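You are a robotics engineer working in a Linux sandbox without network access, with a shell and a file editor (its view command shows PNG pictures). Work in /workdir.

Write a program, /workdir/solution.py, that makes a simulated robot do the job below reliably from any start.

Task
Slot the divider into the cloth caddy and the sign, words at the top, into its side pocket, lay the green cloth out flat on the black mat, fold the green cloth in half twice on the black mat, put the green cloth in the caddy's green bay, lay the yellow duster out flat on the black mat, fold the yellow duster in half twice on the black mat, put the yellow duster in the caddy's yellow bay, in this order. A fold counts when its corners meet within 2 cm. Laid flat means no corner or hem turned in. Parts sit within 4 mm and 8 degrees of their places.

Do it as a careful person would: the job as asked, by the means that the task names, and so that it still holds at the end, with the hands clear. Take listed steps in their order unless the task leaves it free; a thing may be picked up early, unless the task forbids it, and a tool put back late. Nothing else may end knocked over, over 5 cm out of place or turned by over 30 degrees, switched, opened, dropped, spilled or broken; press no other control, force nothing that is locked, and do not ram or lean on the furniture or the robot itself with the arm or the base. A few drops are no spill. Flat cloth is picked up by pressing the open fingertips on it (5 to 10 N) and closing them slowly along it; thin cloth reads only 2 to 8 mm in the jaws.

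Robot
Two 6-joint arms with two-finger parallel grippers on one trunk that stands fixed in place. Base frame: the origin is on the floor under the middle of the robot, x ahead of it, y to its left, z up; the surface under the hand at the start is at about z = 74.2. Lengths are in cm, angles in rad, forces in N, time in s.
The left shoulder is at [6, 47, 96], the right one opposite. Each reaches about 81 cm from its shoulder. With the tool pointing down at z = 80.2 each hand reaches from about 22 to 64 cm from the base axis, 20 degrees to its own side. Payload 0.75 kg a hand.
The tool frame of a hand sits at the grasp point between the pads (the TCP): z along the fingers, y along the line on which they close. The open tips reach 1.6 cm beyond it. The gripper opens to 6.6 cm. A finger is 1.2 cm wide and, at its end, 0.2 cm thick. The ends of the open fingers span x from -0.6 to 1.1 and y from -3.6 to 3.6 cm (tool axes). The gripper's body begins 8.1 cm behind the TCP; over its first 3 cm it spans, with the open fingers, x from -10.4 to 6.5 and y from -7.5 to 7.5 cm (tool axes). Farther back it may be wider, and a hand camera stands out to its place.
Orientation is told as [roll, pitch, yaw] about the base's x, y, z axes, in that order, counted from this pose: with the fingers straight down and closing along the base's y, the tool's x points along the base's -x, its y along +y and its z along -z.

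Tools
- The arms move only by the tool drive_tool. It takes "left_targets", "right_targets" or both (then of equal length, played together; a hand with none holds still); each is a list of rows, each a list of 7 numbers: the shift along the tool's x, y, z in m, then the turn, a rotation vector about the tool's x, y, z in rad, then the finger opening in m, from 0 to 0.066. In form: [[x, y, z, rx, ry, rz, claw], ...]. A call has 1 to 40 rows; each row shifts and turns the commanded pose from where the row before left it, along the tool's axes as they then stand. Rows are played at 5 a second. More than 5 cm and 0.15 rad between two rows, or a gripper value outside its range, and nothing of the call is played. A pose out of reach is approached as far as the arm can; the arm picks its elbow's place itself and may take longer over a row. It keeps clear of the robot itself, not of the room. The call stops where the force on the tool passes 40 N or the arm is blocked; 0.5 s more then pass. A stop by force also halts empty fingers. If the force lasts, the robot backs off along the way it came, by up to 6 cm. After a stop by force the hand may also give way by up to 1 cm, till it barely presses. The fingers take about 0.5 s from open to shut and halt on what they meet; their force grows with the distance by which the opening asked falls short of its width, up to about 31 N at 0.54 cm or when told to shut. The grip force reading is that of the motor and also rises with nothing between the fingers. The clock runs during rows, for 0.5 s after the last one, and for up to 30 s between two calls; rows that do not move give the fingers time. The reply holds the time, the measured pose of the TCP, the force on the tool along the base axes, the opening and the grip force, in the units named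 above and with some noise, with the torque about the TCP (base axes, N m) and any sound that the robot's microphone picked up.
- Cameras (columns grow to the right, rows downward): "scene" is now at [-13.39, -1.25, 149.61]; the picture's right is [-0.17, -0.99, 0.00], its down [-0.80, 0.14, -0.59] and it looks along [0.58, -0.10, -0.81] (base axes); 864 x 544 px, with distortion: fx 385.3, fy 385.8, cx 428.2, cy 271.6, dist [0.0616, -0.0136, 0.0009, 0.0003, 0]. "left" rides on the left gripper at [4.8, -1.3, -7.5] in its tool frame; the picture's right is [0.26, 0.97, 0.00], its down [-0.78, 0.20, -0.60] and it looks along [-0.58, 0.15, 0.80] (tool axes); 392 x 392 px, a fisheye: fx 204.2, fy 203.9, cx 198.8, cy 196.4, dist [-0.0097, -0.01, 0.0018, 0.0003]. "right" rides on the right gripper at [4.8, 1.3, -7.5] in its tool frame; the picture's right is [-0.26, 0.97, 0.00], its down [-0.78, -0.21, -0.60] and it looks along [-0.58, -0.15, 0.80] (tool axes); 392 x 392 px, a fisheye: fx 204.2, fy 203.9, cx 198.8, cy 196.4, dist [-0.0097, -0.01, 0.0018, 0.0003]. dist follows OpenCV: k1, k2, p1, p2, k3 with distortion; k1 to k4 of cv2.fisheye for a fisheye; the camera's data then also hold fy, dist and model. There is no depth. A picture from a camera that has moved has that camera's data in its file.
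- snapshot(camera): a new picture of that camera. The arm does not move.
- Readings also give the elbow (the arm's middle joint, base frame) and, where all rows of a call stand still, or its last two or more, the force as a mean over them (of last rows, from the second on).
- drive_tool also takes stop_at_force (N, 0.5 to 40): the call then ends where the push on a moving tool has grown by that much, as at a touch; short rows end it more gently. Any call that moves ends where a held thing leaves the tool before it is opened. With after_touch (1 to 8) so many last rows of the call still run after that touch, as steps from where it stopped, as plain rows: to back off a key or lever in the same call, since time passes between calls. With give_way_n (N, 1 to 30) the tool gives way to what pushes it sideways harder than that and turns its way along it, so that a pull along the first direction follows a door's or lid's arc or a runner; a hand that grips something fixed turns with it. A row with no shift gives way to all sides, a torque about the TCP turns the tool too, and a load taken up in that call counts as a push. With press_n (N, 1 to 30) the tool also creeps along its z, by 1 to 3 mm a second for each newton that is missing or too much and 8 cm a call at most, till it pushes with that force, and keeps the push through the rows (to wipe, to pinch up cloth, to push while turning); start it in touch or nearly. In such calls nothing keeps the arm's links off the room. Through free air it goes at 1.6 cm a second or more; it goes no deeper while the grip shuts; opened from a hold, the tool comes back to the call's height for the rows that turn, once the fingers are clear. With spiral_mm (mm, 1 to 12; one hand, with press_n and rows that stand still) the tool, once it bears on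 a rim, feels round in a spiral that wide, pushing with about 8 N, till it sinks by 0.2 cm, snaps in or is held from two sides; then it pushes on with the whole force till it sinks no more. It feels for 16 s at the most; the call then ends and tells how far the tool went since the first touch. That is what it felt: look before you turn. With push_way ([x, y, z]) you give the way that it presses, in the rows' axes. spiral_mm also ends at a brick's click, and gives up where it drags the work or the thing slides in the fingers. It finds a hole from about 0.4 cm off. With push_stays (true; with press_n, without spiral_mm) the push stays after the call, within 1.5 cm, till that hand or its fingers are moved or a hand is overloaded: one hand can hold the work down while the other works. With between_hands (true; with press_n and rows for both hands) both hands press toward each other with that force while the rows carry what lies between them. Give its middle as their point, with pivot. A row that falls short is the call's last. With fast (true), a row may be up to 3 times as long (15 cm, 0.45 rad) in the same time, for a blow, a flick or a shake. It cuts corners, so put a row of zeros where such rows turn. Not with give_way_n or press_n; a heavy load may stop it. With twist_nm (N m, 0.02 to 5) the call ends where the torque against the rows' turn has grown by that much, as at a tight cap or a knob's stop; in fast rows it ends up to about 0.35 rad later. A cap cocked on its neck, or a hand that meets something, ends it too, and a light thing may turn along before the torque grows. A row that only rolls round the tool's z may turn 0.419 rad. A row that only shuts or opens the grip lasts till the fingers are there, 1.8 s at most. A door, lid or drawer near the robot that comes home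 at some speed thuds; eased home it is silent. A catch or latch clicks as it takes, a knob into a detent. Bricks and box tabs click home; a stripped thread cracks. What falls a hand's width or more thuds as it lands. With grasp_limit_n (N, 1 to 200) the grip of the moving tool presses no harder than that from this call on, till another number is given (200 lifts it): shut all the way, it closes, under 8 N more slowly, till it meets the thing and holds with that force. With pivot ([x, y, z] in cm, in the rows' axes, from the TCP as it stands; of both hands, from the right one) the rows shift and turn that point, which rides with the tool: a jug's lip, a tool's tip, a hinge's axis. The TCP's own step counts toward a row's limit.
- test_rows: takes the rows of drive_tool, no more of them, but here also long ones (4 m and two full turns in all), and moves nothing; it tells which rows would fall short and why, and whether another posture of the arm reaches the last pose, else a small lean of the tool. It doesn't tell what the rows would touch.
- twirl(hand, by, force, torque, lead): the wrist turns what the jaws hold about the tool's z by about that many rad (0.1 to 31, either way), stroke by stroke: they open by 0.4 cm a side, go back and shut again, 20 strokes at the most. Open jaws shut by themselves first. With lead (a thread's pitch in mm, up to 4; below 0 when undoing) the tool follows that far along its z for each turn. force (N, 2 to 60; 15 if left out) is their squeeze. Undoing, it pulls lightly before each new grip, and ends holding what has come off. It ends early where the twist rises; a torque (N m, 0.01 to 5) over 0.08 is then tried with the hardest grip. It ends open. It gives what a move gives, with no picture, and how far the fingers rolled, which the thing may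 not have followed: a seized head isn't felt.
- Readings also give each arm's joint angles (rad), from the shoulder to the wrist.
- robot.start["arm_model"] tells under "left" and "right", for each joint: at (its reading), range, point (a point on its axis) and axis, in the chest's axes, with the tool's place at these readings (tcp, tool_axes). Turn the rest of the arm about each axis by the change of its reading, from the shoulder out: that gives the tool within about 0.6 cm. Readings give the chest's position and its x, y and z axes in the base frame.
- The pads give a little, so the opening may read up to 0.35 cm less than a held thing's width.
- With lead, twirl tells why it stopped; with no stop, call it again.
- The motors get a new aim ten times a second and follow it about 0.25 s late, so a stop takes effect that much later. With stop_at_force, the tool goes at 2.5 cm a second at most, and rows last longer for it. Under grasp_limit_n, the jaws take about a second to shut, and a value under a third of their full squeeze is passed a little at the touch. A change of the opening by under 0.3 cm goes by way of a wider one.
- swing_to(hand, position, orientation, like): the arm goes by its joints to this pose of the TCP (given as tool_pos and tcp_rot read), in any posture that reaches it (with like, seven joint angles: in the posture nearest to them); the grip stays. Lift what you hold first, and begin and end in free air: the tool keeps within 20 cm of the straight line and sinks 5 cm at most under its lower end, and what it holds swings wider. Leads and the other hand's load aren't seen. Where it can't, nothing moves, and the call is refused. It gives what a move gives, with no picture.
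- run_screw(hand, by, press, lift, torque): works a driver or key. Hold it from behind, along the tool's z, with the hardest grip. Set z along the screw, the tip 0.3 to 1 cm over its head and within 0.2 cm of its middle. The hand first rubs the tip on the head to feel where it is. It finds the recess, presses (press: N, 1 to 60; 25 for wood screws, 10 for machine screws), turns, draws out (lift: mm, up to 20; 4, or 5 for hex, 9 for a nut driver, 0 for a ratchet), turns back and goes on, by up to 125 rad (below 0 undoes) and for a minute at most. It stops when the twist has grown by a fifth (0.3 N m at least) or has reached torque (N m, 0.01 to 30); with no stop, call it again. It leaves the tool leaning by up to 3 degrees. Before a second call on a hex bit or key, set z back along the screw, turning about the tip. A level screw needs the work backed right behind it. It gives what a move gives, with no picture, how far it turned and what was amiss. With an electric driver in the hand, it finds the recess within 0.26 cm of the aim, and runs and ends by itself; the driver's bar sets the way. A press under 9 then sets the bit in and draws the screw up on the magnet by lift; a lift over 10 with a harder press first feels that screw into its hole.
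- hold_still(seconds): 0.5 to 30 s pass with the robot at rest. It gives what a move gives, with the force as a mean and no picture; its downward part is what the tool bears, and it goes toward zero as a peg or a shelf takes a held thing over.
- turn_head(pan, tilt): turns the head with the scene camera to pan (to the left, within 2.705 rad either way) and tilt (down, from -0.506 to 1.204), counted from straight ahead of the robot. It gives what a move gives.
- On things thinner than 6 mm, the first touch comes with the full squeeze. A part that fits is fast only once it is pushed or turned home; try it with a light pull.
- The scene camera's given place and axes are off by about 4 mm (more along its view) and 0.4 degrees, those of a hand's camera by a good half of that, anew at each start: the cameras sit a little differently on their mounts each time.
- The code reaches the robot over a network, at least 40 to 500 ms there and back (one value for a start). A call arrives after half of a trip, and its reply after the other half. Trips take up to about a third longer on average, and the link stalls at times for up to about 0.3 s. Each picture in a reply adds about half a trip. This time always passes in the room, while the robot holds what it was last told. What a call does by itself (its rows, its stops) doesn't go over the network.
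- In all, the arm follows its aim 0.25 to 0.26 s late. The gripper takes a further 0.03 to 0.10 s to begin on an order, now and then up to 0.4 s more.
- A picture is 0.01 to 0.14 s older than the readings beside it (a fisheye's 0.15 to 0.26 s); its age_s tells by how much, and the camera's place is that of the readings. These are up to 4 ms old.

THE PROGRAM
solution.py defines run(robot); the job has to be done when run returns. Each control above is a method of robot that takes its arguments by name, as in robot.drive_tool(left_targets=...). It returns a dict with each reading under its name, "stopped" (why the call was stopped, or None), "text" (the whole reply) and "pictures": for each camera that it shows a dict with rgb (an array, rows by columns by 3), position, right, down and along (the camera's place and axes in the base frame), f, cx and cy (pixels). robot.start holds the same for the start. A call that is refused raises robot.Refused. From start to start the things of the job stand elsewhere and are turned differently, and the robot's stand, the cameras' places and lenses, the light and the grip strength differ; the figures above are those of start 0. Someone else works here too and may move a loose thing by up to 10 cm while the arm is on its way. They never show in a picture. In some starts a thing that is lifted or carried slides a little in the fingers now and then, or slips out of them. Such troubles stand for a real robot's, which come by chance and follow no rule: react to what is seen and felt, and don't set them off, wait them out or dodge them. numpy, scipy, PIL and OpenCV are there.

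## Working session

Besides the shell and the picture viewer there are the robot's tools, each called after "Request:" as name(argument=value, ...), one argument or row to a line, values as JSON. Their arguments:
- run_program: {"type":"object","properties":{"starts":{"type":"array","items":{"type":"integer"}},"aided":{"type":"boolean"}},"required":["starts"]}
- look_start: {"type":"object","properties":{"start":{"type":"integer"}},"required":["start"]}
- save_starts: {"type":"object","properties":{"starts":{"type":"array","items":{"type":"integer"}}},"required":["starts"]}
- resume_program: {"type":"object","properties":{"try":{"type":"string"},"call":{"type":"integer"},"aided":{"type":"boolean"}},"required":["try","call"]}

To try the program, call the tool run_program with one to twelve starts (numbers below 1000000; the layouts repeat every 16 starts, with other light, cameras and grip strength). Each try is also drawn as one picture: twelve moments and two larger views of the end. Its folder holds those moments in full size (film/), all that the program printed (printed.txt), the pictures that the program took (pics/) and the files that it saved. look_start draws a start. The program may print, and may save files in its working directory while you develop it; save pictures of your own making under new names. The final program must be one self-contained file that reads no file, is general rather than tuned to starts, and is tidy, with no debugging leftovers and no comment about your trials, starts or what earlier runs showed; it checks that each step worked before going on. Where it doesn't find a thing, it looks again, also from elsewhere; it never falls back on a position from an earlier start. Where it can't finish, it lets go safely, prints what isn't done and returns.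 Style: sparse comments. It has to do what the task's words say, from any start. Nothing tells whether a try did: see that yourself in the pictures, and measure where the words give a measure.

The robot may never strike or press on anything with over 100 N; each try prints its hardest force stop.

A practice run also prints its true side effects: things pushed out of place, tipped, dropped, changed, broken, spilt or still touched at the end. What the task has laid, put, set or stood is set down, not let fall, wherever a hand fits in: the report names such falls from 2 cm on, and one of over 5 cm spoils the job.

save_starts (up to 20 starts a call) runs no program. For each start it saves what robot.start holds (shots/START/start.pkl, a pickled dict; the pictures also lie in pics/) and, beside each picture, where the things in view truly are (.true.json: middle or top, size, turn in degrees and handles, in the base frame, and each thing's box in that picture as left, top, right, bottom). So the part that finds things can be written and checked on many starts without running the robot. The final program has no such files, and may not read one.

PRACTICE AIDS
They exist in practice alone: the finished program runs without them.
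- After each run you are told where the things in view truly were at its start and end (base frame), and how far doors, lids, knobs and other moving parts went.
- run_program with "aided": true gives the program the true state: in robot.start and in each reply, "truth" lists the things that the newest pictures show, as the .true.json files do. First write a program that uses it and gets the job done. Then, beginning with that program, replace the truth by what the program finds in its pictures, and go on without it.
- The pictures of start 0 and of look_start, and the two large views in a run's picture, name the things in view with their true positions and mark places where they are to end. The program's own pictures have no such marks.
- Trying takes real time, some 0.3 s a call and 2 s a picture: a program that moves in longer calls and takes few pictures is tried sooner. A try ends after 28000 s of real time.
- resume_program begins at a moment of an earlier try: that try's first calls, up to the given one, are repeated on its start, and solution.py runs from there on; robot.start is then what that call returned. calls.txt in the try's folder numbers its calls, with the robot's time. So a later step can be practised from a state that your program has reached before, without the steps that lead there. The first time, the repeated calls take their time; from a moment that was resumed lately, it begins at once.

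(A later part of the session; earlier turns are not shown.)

```bash
cd /workdir && cat src/g_hands.py src/h_spread.py
```

```text
BITE = 2.7
PINCH_OPENING = 4.5
HOVER = 5.0


class Pinch:
    """One fingertip on the cloth, bite inside the point rim of its edge, and the other beside that edge."""

    def __init__(self, arm, rim, inward, along, bite, pose, cost):
        self.arm, self.rim, self.inward, self.along, self.pose, self.cost = arm, rim, inward, along, pose, cost
        self.spot = rim + bite * inward
        self.body = pose @ arm.body(pose.grip)


def gap(a, b):
    return float(np.sqrt(((a[:, None] - b[None]) ** 2).sum(-1).min()))


class Hands:
    """Seeing, pinching and letting go of cloth."""

    def __init__(self, world):
        self.world, self.rig = world, world.rig
        self.held, self.missed = {}, []

    def seen(self, view, colour, plan, z=SURFACE + 0.15):
        return sample(cloth_share(view, colour), view.project(at(plan.xy, z)), np.nan)

    def outline(self, colour, z=SURFACE + 0.15):
        """The cloth outside the caddy, or None."""
        world, plan = self.world, self.world.plan
        view = world.overview()
        mask = (self.seen(view, colour, plan, z) > 0.45) & ~plan.fill(rectangle(world.caddy, TRAY_SIZE))
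        for blob in blobs(morph(mask, cv2.MORPH_CLOSE, 1), 900):
            if world.table[blob].mean() > 0.5:
                return Outline(plan, ndi.binary_fill_holes(blob))
        return None

    def room(self, points):
        """Clearance of a hand from the caddy, from what stands in it and from the wall."""
        world = self.world
        tray = box_distance(points, world.caddy @ Pose([0, 0, 1.8]), TRAY_SIZE)
        fitted = box_distance(points, world.caddy @ Pose([0, -1, 3.6]), (5.5, 20.5, 7.6))
        return min(tray, fitted, world.mat.pos[0] + 30 - points[:, 0].max())

    def pinches(self, arm, outline, point, along, inward, offsets=(1.5, 2.2, 3.0, 4.0, 5.0), skews=(0, 0.2, -0.2, 0.4, -0.4),
                bite=BITE, opening=PINCH_OPENING, step=0.0):
        """Ways of pinching the edge that leaves point in the direction along, the best first."""
        found = []
        for skew in skews:
            across = heading(angle_of(inward) + skew)
            for offset in offsets:
                rim = outline.rim(point + offset * along, across)
                if rim is not None and outline.inside(rim + bite * across) > 1.0:
                    break
            else:
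                continue
            tip = at(rim + (bite - opening / 2) * across, SURFACE + step / 2)
            for flip in (0, np.pi):
                yaw, count = angle_of(along) + skew + flip, 0
                for lean in (0.1, 0.0, 0.2, -0.1, 0.3, -0.2, 0.4, -0.3, 0.5, -0.4, 0.6, -0.5):
                    pose = tips_at(tip, hand_axes(yaw, lean, step / opening * (left_of(heading(yaw)) @ across)), opening)
                    if count < 4 and arm.reaches(pose.raised(-0.7), pose, slack=0.4) and arm.reaches(pose.raised(HOVER + 1)):
                        cost = abs(lean - 0.05) + 2 * abs(skew) + 0.3 * abs(offset - offsets[0]) + 0.1 * flip + 0.1 * abs(arm.roll(pose))
                        cost += sum(norm(rim - spot) < 3 for spot in self.missed)
                        pinch = Pinch(arm, rim, across, heading(yaw - flip), bite, pose, cost)
                        if self.room(pinch.body) > 0.8:
                            found.append(pinch)
                            count += 1
        other = self.rig.other(arm)
        if other in self.held:
            body = other.goal @ other.body(0.0)
            found = [p for p in found if gap(p.body, body) > 3.5]
        return sorted(found, key=lambda p: p.cost)

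    def at_corner(self, arm, outline, corner, ahead, **options):
        along = corner.ahead if ahead else corner.behind
        return self.pinches(arm, outline, corner.xy, along, left_of(along) * (1 if ahead else -1), **options)

    @staticmethod
    def together(first, second):
        pairs = sorted(product(first[:12], second[:12]), key=lambda p: p[0].cost + p[1].cost)
        return next((list(p) for p in pairs if gap(p[0].body, p[1].body) > 3.0), None)

    def hover(self, poses, height=SURFACE + 12):
        """Brings hands to poses by a way above the things on the table."""
        paths = {}
        for arm, pose in poses.items():
            here = arm.goal
            far = norm((here.pos - pose.pos)[:2]) > 3 or abs(wrap(here.facing - pose.facing)) > 0.5
            ends = [p.raised(far * max(height - p.tip[2], 0)) for p in (here.opened(arm.aim.grip), pose)]
            paths[arm] = [p if arm.reaches(p) else arm.reaching(p.tip, p.facing, grip=p.grip) for p in ends] + [pose]
        self.rig.move(paths, 24, rest=1)

    def locate(self, arm, outline, colour, point):
        """How far the hand's picture puts the outline near point from where it is expected; None if it is not there."""
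        view = self.world.close_up(arm, learn=False)
        own = view.tool.twist_to(arm.pose)[:2]
        patch = Plan(point - 5.5, point + 5.5, 0.25)
        share = self.seen(view, colour, patch)
        known = np.isfinite(share) & (np.linalg.norm(patch.xy - point, axis=-1) < 5.5)
        if known.sum() < 200:
            return own
        shifts = np.array(list(product(np.arange(-2.4, 2.5, 0.15), repeat=2)))
        expected = np.clip(0.5 + 3 * outline.inside(patch.xy[known] - shifts[:, None]), 0, 1)
        misfit = np.abs(expected - share[known]).mean(1) + 0.008 * (shifts ** 2).sum(1)
        shift = shifts[misfit.argmin()]
        P('   locate',arm.name,shift,own,view.fitted,round(misfit.min(),3),known.sum()); DBG_aim(view,point,outline,shift)
        return shift + own if misfit.min() < 0.2 and norm(shift) < 2.0 else None

    def take(self, pinches, outline, colour):
        """Makes the pinches; True if all of them hold."""
        rig, arms = self.rig, [p.arm for p in pinches]
        self.hover({p.arm: p.pose.raised(HOVER) for p in pinches})
        for p in pinches:
            shift = self.locate(p.arm, outline, colour, p.rim)
            if shift is None:
                self.missed.append(p.rim)
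                return False
            p.pose = p.pose.shifted(at(shift, 0.0))
        rig.move({p.arm: p.pose.raised(1.3) for p in pinches}, 10, rest=1)
        rig.settle(*arms, within=0.15, rounds=2, weights=(1, 1, 0.4))
        rig.move({p.arm: p.pose.raised(-0.4) for p in pinches}, 4)
        for p in pinches:
            p.miss = (p.arm.pose.tip - p.pose.tip)[:2]
            p.spot = p.spot + p.miss
        self.close(arms)
        for p in pinches:
            P('   pinched',p.arm.name,p.arm.width,'at',p.rim,'miss',p.miss,p.arm.pose.tip-p.pose.tip,p.arm.force,ROBOT[0].time)
            self.held[p.arm] = p
        rig.move({arm: arm.pose.raised(2.5, 0.0) for arm in arms}, 8)
        self.missed = [] if self.still_held() else self.missed + [p.rim for p in pinches if p.arm not in self.held]
        return not self.missed

    def close(self, arms, force=6):
        rows = {}
        for arm in arms:
            grips = np.r_[[arm.aim.grip] * 2, np.linspace(arm.aim.grip, 0, 10)[1:], 0, 0]
            rows[arm] = [arm.aim.shifted(arm.aim.axes[:, 0] * 0.012 * (k % 2), g) for k, g in enumerate(grips)]
        self.rig.press(rows, force)

    def still_held(self):
        lost = [arm for arm in self.held if arm.width < 0.06]
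        for arm in lost:
            del self.held[arm]
        return not lost

    def let_go(self, *arms):
        """Lowers the fingertips to the surface, opens them and lifts them away."""
        rig = self.rig
        if arms:
            rig.move({arm: arm.goal.raised(SURFACE + 0.5 - arm.goal.tip[2]) for arm in arms}, 8)
            rig.move({arm: [arm.goal.raised(0.1, 4.5), arm.goal.raised(6, 4.5)] for arm in arms}, 10, grip_speed=5)
        for arm in arms:
            self.held.pop(arm, None)

    def stand_by(self):
        """Takes the free hands out of the head's view of the mat."""
        poses = {}
        for arm in self.rig.arms:
            pose = tips_at(np.array([self.world.mat.pos[0] - 11, arm.side * 36, SURFACE + 19]), hand_axes(-arm.side * 1.0), PINCH_OPENING)
            if arm not in self.held and norm(arm.goal.pos - pose.pos) > 3:
                poses[arm] = pose
        if poses:
            self.hover(poses)


class Spreader:
    """Opens a cloth out: what trails when it is drawn over the mat is always one of its corners or hems."""

    def __init__(self, hands, colour, side):
        self.hands, self.world, self.rig = hands, hands.world, hands.rig
        self.colour, self.side = colour, side
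        mat = self.world.mat.pos
        self.near = mat[0] - MAT_SIZE[0] / 2 + 1.5
        spare = (MAT_SIZE[1] - side) / 2 - 1.5
        self.middle = mat[1] + np.clip(-mat[1], -spare, spare)

    def look(self):
        self.hands.stand_by()
        outline = self.hands.outline(self.colour)
        DBG_look(self,outline)
        return outline

    def square(self, outline):
        """The four corners, anticlockwise from the near right one, if the cloth lies flat."""
        corners = sorted(outline.corners, key=lambda c: -c.quality)[:4]
        if len(corners) < 4 or corners[3].quality < 0.2 or outline.area < 0.93 * self.side ** 2:
            return None
        corners.sort(key=lambda c: angle_of(c.xy - outline.centre))
        for a, b in zip(corners, corners[1:] + corners[:1]):
            if abs(norm(a.xy - b.xy) - self.side + 0.3) > 1.3 or self.bulge(outline, a, b) > 1.3:
                return None
        return corners

    @staticmethod
    def bulge(outline, a, b):
        return np.abs((outline.between(a, b) - a.xy) @ left_of(unit(b.xy - a.xy))).max()

    def hems(self, outline):
        """Pairs of corners that seem to be the ends of one hem, the likeliest first."""
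        found = []
        for a, b in product(outline.corners, repeat=2):
            length = norm(a.xy - b.xy) / self.side
            if 0.72 < length < 1.07 and len(outline.between(a, b)) * outline.plan.step < 1.25 * length * self.side:
                trailing = left_of(unit(b.xy - a.xy))[0]
                score = a.quality + b.quality + 0.3 * trailing - 3 * max(0.97 - length, 0) - 0.15 * self.bulge(outline, a, b)
                if trailing > -0.5 or not self.hands.held:
                    found.append((score, a, b))
        return sorted(found, key=lambda f: -f[0])

    def hem_pinches(self, outline, a, b):
        hands, rig = self.hands, self.rig
        held, hands.held = hands.held, {}
        left, right = (a, b) if a.xy[1] > b.xy[1] else (b, a)
        pair = hands.together(hands.at_corner(rig.left, outline, left, left is a), hands.at_corner(rig.right, outline, right, right is a))
        hands.held = held
        return pair

    def tip_pinch(self, arm, outline, depth, partner=None):
        """A pinch at the corner that lies farthest by the measure depth."""
        farthest = max(depth(c.xy) for c in outline.corners)
        found = []
        for corner in outline.corners:
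            # seen from the head, raised folds look like corners on the far side
            hidden = max(-corner.inward @ unit(corner.xy), 0) * (outline.area < 0.4 * self.side ** 2 and partner is None)
            cost = 0.4 * (farthest - depth(corner.xy)) - corner.sharpness + hidden + self.rng.uniform(0, 0.2)
            for ahead in (True, False) if cost < 2 else ():
                for pinch in self.hands.at_corner(arm, outline, corner, ahead)[:1]:
                    towards = 0 if partner is None else pinch.along @ unit(partner - pinch.rim)
                    found.append((cost + 0.6 * pinch.cost - 0.5 * towards, pinch))
        return min(found, key=lambda f: f[0])[1] if found else None

    rng = np.random.default_rng(0)

    def trail(self, arm):
        """One hand lets the cloth hang free and draws it out along the table."""
        here, x = arm.goal, self.near + 5.5
        first = max(self.world.mat.pos[1] - 12, -12)
        top = self.side * 1.41
        tips = [at(here.tip + 0.15 * (np.array([x, first, 0]) - here.tip), SURFACE + 16),
                at(here.tip + 0.5 * (np.array([x, first, 0]) - here.tip), SURFACE + top - 5)]
        tips += [np.array([x, first + y, SURFACE + z]) for y, z in ((0, top), (14, top - 14), (28, 12), (38, 4), (44, 2))]
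        path = [arm.reaching(tips[0], here.facing)] + [arm.reaching(tip, min(arm.bearing(tip), -0.9), 0.15) for tip in tips[1:]]
        self.rig.move({arm: path[:3]}, 20, rest=4)
        DBG_hang(self)
        self.rig.move({arm: path[3:]}, 20)
        return self.hands.still_held()

    def pair(self, middle, span, angle=np.pi / 2, facings=(-np.pi / 2, np.pi / 2), leans=(0.15, 0.15)):
        reach = at(heading(angle), 0.0) * span / 2
        extra = max(24 - span, 0) * 0.045
        return [arm.reaching(middle + arm.side * reach, facing, lean + extra, grip=0.0)
                for arm, facing, lean in zip(self.rig.arms, facings, leans)]

    def go(self, pairs, speed, **options):
        return self.rig.move(dict(zip(self.rig.arms, zip(*pairs))), speed, **options)

    def span(self):
        return norm(self.rig.left.pose.tip - self.rig.right.pose.tip)

    def spread(self):
        """Both hands let the cloth hang free, pull it taut and draw it onto the mat."""
        rig, hands = self.rig, self.hands
        a, b = rig.left.goal.tip, rig.right.goal.tip
        span, angle = norm(a - b) - 0.3, angle_of(a - b)
        hang = np.array([self.near - 2.5, self.middle, SURFACE + self.side + 3])
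        facings = np.array([arm.goal.facing for arm in rig.arms])
        # each hand turns its edge of the cloth towards the other hand
        turns = np.array([wrap(-arm.side * np.pi / 2 - angle_of(hands.held[arm].along)) for arm in rig.arms])
        for k, arm in enumerate(rig.arms):
            end = wrap(facings[k] + turns[k] - arm.bearing(hang))
            turns[k] = end - wrap(facings[k] - arm.bearing(arm.goal.pos)) + arm.bearing(hang) - arm.bearing(arm.goal.pos)
        ends = facings + turns
        leans = [0.15 * np.cos(e + arm.side * np.pi / 2) for arm, e in zip(rig.arms, ends)]
        start = (a + b) / 2
        pairs = [self.pair(at(start + (hang - start) * share, start[2] + (hang[2] - start[2]) * rise), span,
                           angle + (np.pi / 2 - angle) * share, facings + turns * share, leans)
                 for share, rise in ((0.08, 0.25), (0.3, 0.55), (0.55, 0.8), (0.8, 0.95), (1, 1))]
        self.go(pairs, 20)
        while hands.still_held() and span < 1.41 * self.side - 2:
            span += 2.0
            self.go([self.pair(hang, span, facings=ends, leans=leans)], 8, rest=1)
            P('   span',span,self.span(),rig.left.force,rig.right.force)
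            if span - self.span() > 0.8:
                break
        DBG_hang(self)
        if len(hands.held) < 2:
            return None
        span = self.span() - 0.7
        drop = np.interp(span, [self.side - 2, 1.41 * self.side - 5], [self.side - BITE, 0.71 * self.side])
        end, middle = self.near + min(drop + 2, self.side - BITE), self.middle
        while hands.room(self.pair(np.array([end, middle, SURFACE + 1]), span, facings=ends, leans=leans)[1] @ rig.right.body(4.5)) < 1.2:
            middle += 0.5
        way = [(hang[0], drop + 2), (hang[0] + 0.33 * drop, 0.65 * drop), (hang[0] + 0.68 * drop, 0.32 * drop), (end - 4, 3.5), (end, 1.2)]
        pairs = [self.pair(np.array([x, middle, SURFACE + z]), span, facings=ends, leans=leans) for x, z in way]
        self.go(pairs[:1], 12, rest=2)
        self.go(pairs[1:], (24, 24, 20, 10))
        return span if hands.still_held() else None

    def lay_flat(self):
        hands, rig = self.hands, self.rig
        for _ in range(12):
            outline = self.look()
            held = list(hands.held)
            if not held and self.square(outline):
                return outline
            pinches = None
            if outline.area > 0.5 * self.side ** 2 and len(held) != 1:
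                for score, a, b in self.hems(outline)[:2]:
                    P('   hem',round(score,2),a.xy,b.xy)
                    pinches = pinches or (self.hem_pinches(outline, a, b) if score > 0.3 else None)
            if pinches:
                hands.let_go(*held)
                if hands.take(pinches, outline, self.colour):
                    self.spread()
                hands.let_go(*hands.held)
                continue
            if len(held) == 2:
                hands.let_go(held[0])
                keeper, depth = held[1], lambda xy: -xy[0]
            elif held:
                keeper, depth = held[0], lambda xy: norm(xy - held[0].goal.tip[:2])
            if held:
                pinch = self.tip_pinch(rig.other(keeper), outline, depth, keeper.goal.tip[:2])
                if pinch is None:
                    hands.let_go(keeper)
                elif hands.take([pinch], outline, self.colour) and self.spread() is None:
                    hands.let_go(*hands.held)
            else:
                pinch = self.tip_pinch(rig.left, outline, lambda xy: 0.0)
                if pinch and hands.take([pinch], outline, self.colour):
                    self.trail(rig.left)
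        raise Trouble("not flat")
```

```bash
cd /workdir && cat src/i_fold.py dev/dbg.py dev/p_x.py b.sh dev/s.sh dev/r.sh dev/m.py
```

```text
class Folder:
    """Folds a flat cloth towards the robot, then across, and lays it in its bay."""

    def __init__(self, spreader):
        self.spreader, self.hands, self.world, self.rig = spreader, spreader.hands, spreader.world, spreader.rig
        self.colour, self.side = spreader.colour, spreader.side

    def targets(self, expected):
        """The outline while the cloth is held, and its corners near the expected places."""
        outline = self.hands.outline(self.colour)
        corners = [outline and outline.corner_near(xy, 4.0) for xy in expected]
        P('   targets',expected,[c and c.xy for c in corners])
        return outline, corners if all(corners) else None

    def arc(self, arm, end, facing, height):
        """The way of a held hem over the cloth, ending above end."""
        here = arm.goal
        forward = unit(end - here.tip[:2])
        cant = -0.45 * np.sign(forward @ left_of(heading(facing)))
        turning = wrap(facing - here.facing)
        return [arm.reaching(at(here.tip[:2] + (end - here.tip[:2]) * share, SURFACE + z), here.facing + turning * share, 0.1,
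                             cant * tilt, grip=0.0, slack=1.0)
                for share, z, tilt in ((0.25, 0.85 * height, 0.2), (0.55, height, 0.6), (0.8, 0.75 * height, 0.9), (0.97, 3.5, 1))]

    def lay_down(self, ends, height):
        rig = self.rig
        poses = {arm: tips_at(at(end, SURFACE + height), arm.goal.axes, 0.0) for arm, end in ends.items()}
        rig.move(poses, 6, rest=1)
        rig.settle(*poses, within=0.12, rounds=3, weights=(1, 1, 0.5))
        P('   laid',[(a.pose.tip-p.tip,a.width) for a,p in poses.items()])
        self.release(poses)

    def release(self, poses, opening=3.0):
        """Opens the hands without lowering a fingertip and draws them back along the fingers."""
        paths = {}
        for arm, pose in poses.items():
            opened = pose.raised(0.15 + abs(pose.axes[2, 1]) * opening / 2, opening)
            paths[arm] = [opened, opened.shifted(-3 * pose.axes[:, 2]), opened.shifted(-4 * pose.axes[:, 2] + 2.5 * UP, opening + 1.5)]
        self.rig.move(paths, 8, grip_speed=4)
        self.hands.held.clear()

    def fold_towards(self, outline, corners):
        hands, rig = self.hands, self.rig
        near_right, far_right, far_left, near_left = corners
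        pinches = self.spreader.hem_pinches(outline, far_right, far_left)
        if not pinches or not hands.take(pinches, outline, self.colour):
            return False
        drag = -2.0 * pinches[0].inward
        outline, targets = self.targets([near_left.xy + drag, near_right.xy + drag])
        if not targets:
            return False
        across = unit(targets[0].xy - targets[1].xy)
        forward, ends, paths = left_of(across), {}, {}
        for pinch, source, target in zip(pinches, (far_left, far_right), targets):
            arm, hem = pinch.arm, unit(far_left.xy - far_right.xy)
            spot = pinch.spot - source.xy
            ends[arm] = target.xy + across * (spot @ hem) - forward * (spot @ left_of(hem))
            paths[arm] = self.arc(arm, ends[arm], wrap(angle_of(across) + angle_of(hem) - pinch.pose.facing), 8.5)
        rig.move(paths, 12, rest=1)
        if not hands.still_held():
            return False
        for arm, target in zip(rig.arms, targets):
            shift = hands.locate(arm, outline, self.colour, target.xy)
            ends[arm] = ends[arm] + (0 if shift is None else shift)
        self.lay_down(ends, 1.1)
        for a in rig.arms: DBG_hand(self,a,'f1'+a.name)
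        return True

    def box(self, outline):
        """The corners nearest to those of the outline's bounding box, anticlockwise from the near right one."""
        points = cv2.boxPoints(cv2.minAreaRect(outline.points.astype(np.float32)))
        corners = [outline.corner_near(p, 4.0) for p in sorted(points, key=lambda p: angle_of(p - outline.centre))]
        return corners if all(corners) else None

    def fold_across(self, outline):
        hands, rig = self.hands, self.rig
        corners = self.box(outline)
        if not corners:
            return False
        for arm in sorted(rig.arms, key=lambda a: -a.side * outline.centre[1]):
            source, target = ([c.xy for c in pair] for pair in (corners[:2], corners[:1:-1])[::-int(arm.side)])
            hem = unit(source[1] - source[0])
            pinches = hands.pinches(arm, outline, source[0], hem, -arm.side * left_of(hem), (X.off,), (0,), X.bite, X.bite + 1.8, 0.5)
            if pinches:
                break
        else:
            return False
        pinch = pinches[0]
        if not hands.take([pinch], outline, self.colour):
            return False
        spot = pinch.spot - source[0]
        pull = 0.0
        while pull < 6 and not arm.reaches(tips_at(at(target[0] + X.off * hem - (4 + pull) * pinch.inward, SURFACE + 3), hand_axes(0, 0.1, 0.2 * arm.side)), slack=1):
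            pull += 1.0
        if pull:
            rig.move({arm: arm.goal.shifted(at(-pull * pinch.inward, 0.0))}, 6)
        outline, targets = self.targets([xy - (1.2 + pull) * pinch.inward for xy in target])
        if not targets:
            return False
        edge = unit(targets[1].xy - targets[0].xy)
        forward = -arm.side * left_of(edge)
        end = targets[0].xy + edge * (spot @ hem) - forward * (spot @ pinch.inward)
        P('   pull',pull,'end',end,spot)
        rig.move({arm: self.arc(arm, end, wrap(angle_of(edge) + angle_of(hem) - pinch.pose.facing), X.h)}, 12, rest=1)
        if not hands.still_held():
            return False
        view = self.world.close_up(arm, learn=False)
        DBG_aim(view,end,outline,0*end); P('   own',view.fitted,view.tool.twist_to(arm.pose)[:3])
        self.lay_down({arm: end + view.tool.twist_to(arm.pose)[:2]}, 1.6)
        DBG_hand(self,arm,'f2'+arm.name)
        return -int(arm.side)

    def stow(self, outline, side):
        """side is 1 if the loose corners lie on the left."""
        hands, rig, arm = self.hands, self.rig, self.rig.right
        corners = self.box(outline)
        if not corners:
            return False
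        a, b = [corners[3].xy, corners[0].xy][::side]
        hem = unit(b - a)
        pinches = hands.pinches(arm, outline, a, hem, side * left_of(hem), (X.soff,), (0,), X.sbite, X.sbite + 1.8, X.step)
        if not pinches or not hands.take(pinches[:1], outline, self.colour):
            return False
        pinch, here = pinches[0], arm.goal
        bay = self.world.caddy @ Pose([BAY_OFFSET[self.colour], 0, TRAY_FLOOR])
        facing = wrap(pinch.pose.facing + bay.yaw - np.pi / 2 - angle_of(pinch.inward))
        length = self.side / 2 - X.sbite - 0.1
        aside = side * (norm(b - a) / 2 - X.soff)
        lift = [arm.reaching(here.tip + at(pinch.inward * d, z), here.facing, 0.1, grip=0.0) for d, z in ((3, 6), (7, 12), (8, 18))]
        way = [arm.reaching(bay @ [aside, y - self.side / 4 - 0.6, z], facing, 0.1, grip=0.0)
               for y, z in ((1.0, 21), (0.5, length + 2.5), (0.4 * length, 0.85 * length), (0.8 * length, 0.5 * length), (length, 1.6))]
        rig.move({arm: lift + way[:1]}, 12, rest=3)
        DBG_state(self,'hang')
        if not hands.still_held():
            return False
        rig.move({arm: way[1:]}, 8, rest=1)
        DBG_hand(self,arm,'in')
        self.release({arm: arm.goal})
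        DBG_hand(self,arm,'stow')
        return True


import pickle, time, os, json
np.set_printoptions(precision=2, suppress=True, linewidth=170, legacy='1.25')
def P(*a):
    with open('log.txt','a') as f: print(*a, file=f)
class _Counting:
    def __init__(self,robot): self._r=robot; self.n=0; self.truth={}; self.start=robot.start; self.Refused=robot.Refused; self.time=robot.start.get('time',0)
    def __getattr__(self,name):
        f=getattr(self._r,name)
        def g(**k):
            self.n+=1
            r=f(**k)
            self.time=r.get('time',self.time)
            for t in r.get('truth') or []: self.truth[t['name']]=t
            return r
        return g
ROBOT=[None]; VERBOSE=False
def guarded(fn):
    def run(robot):
        import traceback
        ROBOT[0]=_Counting(robot)
        try: fn(ROBOT[0])
        except Exception: P(traceback.format_exc()); print('CRASH')
    return run
class _Pk(pickle.Pickler):
    def persistent_id(self,o):
        if isinstance(o,type) and globals().get(o.__name__) is o: return 'C'+o.__name__
        if o is ROBOT[0]: return 'R'
class _Un(pickle.Unpickler):
    def persistent_load(self,p): return ROBOT[0] if p=='R' else globals()[p[1:]]
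def checkpoint(w,tag=''):
    n=ROBOT[0].n
    w.rig.reply={k:v for k,v in w.rig.reply.items() if k!='pictures'}
    with open(f'ck{n}.pkl','wb') as f: _Pk(f).dump((w,n,ROBOT[0].truth))
    if tag: P('CHECKPOINT',n,tag,'t',ROBOT[0].time)
def restore():
    run,n=open('/workdir/dev/resume.txt').read().split()
    w,n,ROBOT[0].truth=_Un(open(f'/workdir/runs/{run}/ck{n}.pkl','rb')).load()
    ROBOT[0].n=n
    return w
def T(name):
    t=ROBOT[0].truth.get({GREEN:'green cloth',YELLOW:'yellow duster'}.get(name,name))
    return t
def corners(name):
    t=T(name); return None if t is None else np.array(t['own_corners'])
_cu=World.close_up
def close_up(self,arm,*a,**k):
    v=_cu(self,arm,*a,**k); VERBOSE and P('   close_up',ROBOT[0].n,arm.name,v.fitted,v.surprise[:3],np.degrees(v.surprise[3:])); return v
World.close_up=close_up
_k=[0]
def save(name,im):
    _k[0]+=1; cv2.imwrite(f'd{ROBOT[0].n:03d}_{_k[0]:02d}_{name}.png',np.ascontiguousarray(im[:,:,::-1]))
def dots(im,px,c=(255,0,255),r=1):
    for q in np.reshape(px,(-1,2)):
        if abs(q).max()<5000: cv2.circle(im,(int(round(q[0])),int(round(q[1]))),r,c,-1)
    return im
_play=Rig.play
def play(self,paths,*a,**k):
    r=_play(self,paths,*a,**k)
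    x=[l for l in self.reply['text'].split('\n') if not l.startswith(('left_','right_','chest','head','time','stops so')) and 'joints allow' not in l and "row's line" not in l]
    if x: P('   !',ROBOT[0].n,self.reply['time'],x)
    return r
Rig.play=play
if 'Fitter' in globals():
    _ih=Fitter.in_hand
    def in_hand(self,arm,plate,held):
        h,v=_ih(self,arm,plate,held)
        if h is not None:
            P('   in_hand',h.pos,held.twist_to(h)*[1,1,1,57,57,57],arm.width)
            pose=v.tool@h; save('held',dots(v.rgb.copy(),v.project(pose@plate.edges(pose,v.pos).points)))
        else: P('   LOST',arm.width)
        return h,v
    Fitter.in_hand=in_hand
WALL=time.time()
_ov=World.overview
def overview(self):
    self.last=_ov(self); return self.last
World.overview=overview
def my_corners(w,c):
    t=T(c); m=T('black mat')
    if t is None or m is None: return None
    return np.array(t['own_corners'])+at(w.mat.pos[:2]-np.array(m['top'])[:2],0.0)
def DBG_look(sp,o,tag='look'):
    w=sp.world; v=w.last; t=T(sp.colour)
    P('LOOK',ROBOT[0].n,'t',ROBOT[0].time,'wall',round(time.time()-WALL),'held',[a.name for a in sp.hands.held],'area',o and round(o.area/sp.side**2,2),t and (t['lies_open'],t['own_corners']))
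    if o is None: return
    P('    ',[(tuple(np.round(q.xy,1).tolist()),round(np.degrees(q.angle)),round(q.quality,2)) for q in o.corners])
    sub=Plan(o.centre-23,o.centre+23,46/320); im=sample(v.rgb,v.project(at(sub.xy,SURFACE))).copy()
    for q in o.corners: cv2.circle(im,tuple(int(x) for x in sub.cell(q.xy)[::-1]),int(3+6*q.quality),(255,0,0),1)
    c=my_corners(w,sp.colour)
    if c is not None: dots(im,sub.cell(c)[:,::-1],r=2)
    save(tag,im[::-1,::-1])
    w.last=None; checkpoint(sp)
def DBG_hang(sp):
    if os.path.exists('/workdir/dev/hang'):
        v=sp.world.overview(); save('hang',v.rgb[40:400,250:610][::1,::1])
def DBG_aim(view,point,o,shift):
    im=view.rgb.copy(); dots(im,view.project(at(o.points[::2]+shift,SURFACE+.15)),r=0)
    dots(im,view.project(at(point+shift,SURFACE)),(255,0,0),3)
    save('aim',im[:320,36:356])
def DBG_state(sp,tag,pic=True):
    w=sp.world; v=w.overview(); t=T(sp.colour); c=my_corners(w,sp.colour)
    P('STATE',tag,ROBOT[0].n,'t',ROBOT[0].time,[a.width for a in w.rig.arms],t and (t['lies_open'],np.round(c,1).tolist()),'spread',c is not None and round(max(norm(a-b) for a in c for b in c),1))
    if pic:
        im=v.rgb.copy()
        if c is not None: dots(im,v.project(c))
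        save(tag,im[130:450,290:610])
def DBG_hand(sp,arm,tag):
    v=sp.world.close_up(arm,learn=False); c=my_corners(sp.world,sp.colour)
    with open(f'h{ROBOT[0].n:03d}_{tag}.pkl','wb') as f: pickle.dump(({k:x for k,x in v.__dict__.items() if k!='tool'},c,sp.colour),f)
    save(tag,v.rgb[:320,36:356])
class X: off=5.5;bite=4.2;h=11.5;soff=4.5;sbite=4.0;step=1.6
START=int(re.findall(r'start(\d+)',os.getcwd()+'start0')[0])
def measure(sp,tag,o=None):
    c=my_corners(sp.world,sp.colour); t=T(sp.colour)
    if c is None: return
    box=None if o is None else np.round(sorted(cv2.minAreaRect(o.points.astype(np.float32))[1]),1)
    if tag=='flat': r='open %.2f sides %s zmax %.1f'%(t['lies_open'],np.round([norm(c[k]-c[k-1]) for k in range(4)],1),c[:,2].max()-74.2)
    elif tag=='f1':
        pairs=min((((0,1),(2,3)),((0,3),(1,2))),key=lambda p:sum(norm(c[a]-c[b]) for a,b in p))
        pairs=sorted([sorted([c[a],c[b]],key=lambda q:q[2]) for a,b in pairs],key=lambda p:-p[0][1])
        r='top-bottom '+' '.join(str(np.round(b-a,1)) for a,b in pairs)+' worst %.1f'%max(norm(a-b) for a,b in pairs)
    else:
        d=c[np.argsort(c[:,2])]
        r='xy %.1f 3d %.1f '%(max(norm((a-b)[:2]) for a in c for b in c),max(norm(a-b) for a in c for b in c))+' '.join(str(np.round(q-at(d[0],74.2),1)) for q in d[1:])
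    ref=sp.world.mat.pos if tag!='stow' else sp.world.caddy@[BAY_OFFSET[sp.colour],0,0]
    P('M','gy'[sp.colour==YELLOW],tag,ROBOT[0].n,'t%d'%ROBOT[0].time,r,'box',box,'at',np.round((c.mean(0)-ref)[:2],1))
def cloth(h,colour):
    sp=Spreader(h,colour,28.0); f=Folder(sp)
    o=sp.lay_flat(); measure(sp,'flat',o)
    if not f.fold_towards(o,sp.square(o)): P('M fold1 failed'); return False
    o=sp.look(); measure(sp,'f1',o)
    side=f.fold_across(o)
    if not side: P('M fold2 failed'); return False
    o=sp.look(); measure(sp,'f2',o)
    if not f.stow(o,side): P('M stow failed'); return False
    h.rig.park(); DBG_state(sp,'end'); measure(sp,'stow'); return True
@guarded
def run(robot):
    rig=Rig(robot); w=World(rig); rig.park(); w.survey(); w.calibrate(); f=Fitter(w); f.place(f.divider); f.place(f.sign)
    h=Hands(w)
    if cloth(h,GREEN): cloth(h,YELLOW)
#!/bin/bash
cd /workdir; cat src/[a-y]_*.py dev/dbg.py dev/$1.py > solution.py; python -m py_compile solution.py && python dev/lint.py solution.py && echo BUILT $(date)
cd /workdir; date; R=$(ls runs | tail -1); grep -v '^     \[' runs/$R/log.txt | cut -c1-200; python dev/m.py $R 'd*.png' ${1:-6} ${2:-0.8}
cd /workdir; N=${1:-$(ls runs | tail -1 | cut -c1-3)}
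for r in runs/${N}_*; do echo "== ${r#runs/} seat-tries $(grep -c SEAT $r/log.txt) looks $(grep -c ^LOOK $r/log.txt) alerts $(grep -c '^   !' $r/log.txt)"; grep "^M \|Error\|Trouble:" $r/log.txt | sed 's/^M //; s/  */ /g; s/\[ /[/g; s/ \]/]/g' | cut -c1-170; done
exec(open('/workdir/dev/util.py').read())
# usage: m.py run pattern [cols] [scale] [first] [last]
run,pat=sys.argv[1],sys.argv[2]
cols=int(sys.argv[3]) if len(sys.argv)>3 else 4; scale=float(sys.argv[4]) if len(sys.argv)>4 else 1
fs=sorted(sum([glob.glob(f'/workdir/runs/{r}/{p}') for r in run.split(',') for p in pat.split(',')],[]))
if len(sys.argv)>5: fs=fs[int(sys.argv[5]):int(sys.argv[6]) if len(sys.argv)>6 else None]
ims=[]
for f in fs:
    im=cv2.imread(f)[:,:,::-1]
    if im.shape[1]==864: im=im[20:412,200:592]
    ims.append(im)
montage(ims,cols,'/workdir/v/a.png',scale,[(f.split('/')[3][9:]+' ' if ',' in run or '*' in run else '')+os.path.basename(f)[:-4] for f in fs]); print(len(fs))
```

Request:
resume_program(
  try="025_start34",
  call=141,
  aided=true,
)

```text
start 34: the program ran to its end; ended at 378 s after 78 calls; force stops 0; side effects: none; picture: runs/033_start34/film.png
truly, at the start (base frame, cm): red divider middle [54.6, -0.7, 76.7], turned -90.0 degrees; white sign middle [50.0, 8.1, 77.7], turned -125.0 degrees; green cloth middle [38.3, 35.3, 77.0], its own corners [[44.4, 42.5, 74.8], [35.5, 38.1, 74.3], [31.3, 28.3, 74.3], [43.6, 43.6, 78.7]], 19% lying open; black mat top [47.7, 3.5, 74.2], turned -90.0 degrees; caddy's green bay top [38.4, -26.0, 74.4], turned -90.0 degrees; yellow duster middle [56.7, 34.0, 75.5], its own corners [[58.2, 41.0, 74.1], [60.7, 29.9, 74.1], [59.5, 29.0, 77.2], [52.8, 45.1, 74.2]], 31% lying open; caddy's yellow bay top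 [57.6, -26.0, 74.4], turned -90.0 degrees; cloth caddy middle [48.0, -27.0, 76.0], turned -90.0 degrees
truly, at the end (base frame, cm): red divider middle [48.1, -26.1, 76.9], turned -90.0 degrees; white sign middle [48.1, -36.2, 77.9], turned -180.0 degrees; green cloth middle [36.9, -24.4, 76.1], its own corners [[33.1, -17.3, 77.4], [31.3, -21.1, 74.7], [29.8, -17.7, 79.0], [32.3, -16.2, 78.5]], 28% lying open; black mat top [47.7, 3.5, 74.2], turned -90.0 degrees; caddy's green bay top [38.4, -26.0, 74.4], turned -90.0 degrees; yellow duster middle [58.6, 34.2, 75.4], its own corners [[58.4, 40.8, 74.1], [63.2, 30.7, 74.1], [63.2, 30.7, 76.7], [52.2, 44.4, 74.2]], 31% lying open; caddy's yellow bay top [57.6, -26.0, 74.4], turned -90.0 degrees; cloth caddy middle [48.0, -27.0, 76.0], turned -90.0 degrees
```

```bash
cd /workdir && bash dev/s.sh 8 0.75 | grep -v "locate\|^LOOK\|^STATE"
```

```text
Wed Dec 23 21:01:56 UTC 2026
   flat n 143 [[58.0, -12.5, 0.3], [31.4, -13.1, 0.3], [31.1, 14.6, 0.6], [58.0, 14.2, 0.9]] 0.99
   pat [(array([ 0.2 , -0.69,  0.36]), array([-8.69,  6.28, 10.94])), (array([0.12, 0.25, 0.21]), array([-4.19, -3.31,  7.22]))]
   pat n 148 [[58.1, -12.6, 0.3], [31.4, -13.1, 0.3], [31.1, 14.6, 0.6], [58.2, 14.1, 0.9]] 0.99
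   pat [(array([ 0.45, -0.43,  0.37]), array([-9.43,  5.62, 11.39])), (array([ 0.25, -0.04,  0.19]), array([-8.85, -5.2 ,  7.42]))]
   pat n 153 [[58.3, -12.5, 0.3], [31.4, -13.1, 0.3], [31.1, 14.6, 0.6], [58.4, 14.1, 0.7]] 0.99
   pat [(array([ 0.13, -0.28,  0.15]), array([-3.62,  4.95, 16.97])), (array([-0.18,  0.02,  0.  ]), array([-1.97, -2.25,  7.1 ]))]
   pat n 157 [[58.3, -12.5, 0.3], [31.3, -13.2, 0.3], [31.1, 14.6, 0.6], [58.4, 14.1, 0.7]] 0.99
   own left [0.07 0.05 0.   0.02 0.02 0.16] 85
   own right [ 0.08 -0.07 -0.01  0.14 -0.1   0.06] 124
   miss [array([ 0.07,  0.08,  0.06,  0.16,  0.19, -0.04]), array([-0.01,  0.04, -0.  , -0.07, -0.13,  0.15])]
   nipped [(0.43, array([ 0.25, -0.5 ,  0.55])), (0.43, array([0.56, 0.44, 0.36]))]
   legs [array([ 11.7, -12.6]), array([ 11.9, -12.3])]
M g f1 178 t306 top-bottom [ 5.4 -2.   0. ] [-1.   0.3  0.5] worst 5.8 box None at [-9. -4.]
M g f1 182 t314 top-bottom [ 5.5 -1.9  0.2] [-0.8  0.3  0.5] worst 5.8 box [16.  28.4] at [-9.1 -4.1]
   own right [0. 0. 0. 0. 0. 0.] 0
   miss [array([ 0.04,  0.12,  0.3 , -0.02, -0.13,  0.13])]
   nipped [(0.92, array([0.3 , 0.41, 0.49]))]
   legs [-12.9 -12.6  12.9  11. ]
M g f2 199 t338 xy 4.0 3d 4.6 [-1.1 -0.8  0.3] [-0.2  1.4  0.3] [-3.1  2.6  2.3] box None at [-12.5   1.5]
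M g f2 203 t346 xy 4.1 3d 4.6 [-1.1 -0.8  0.3] [-0.2  1.4  0.3] [-3.1  2.7  2.3] box [15.  16.3] at [-12.5   1.5]
   regrip 0.86
M g stow 215 t370 xy 5.0 3d 6.3 [1.9 3.8 3.2] [0.9 4.9 4.3] [-1.5  3.4  4.8] box None at [-6.8  8. ]
M g stow 219 t377 xy 5.0 3d 6.3 [1.8 3.8 3.2] [1.  4.9 4.3] [-1.5  3.4  4.8] box None at [-6.8  8. ]
25
```

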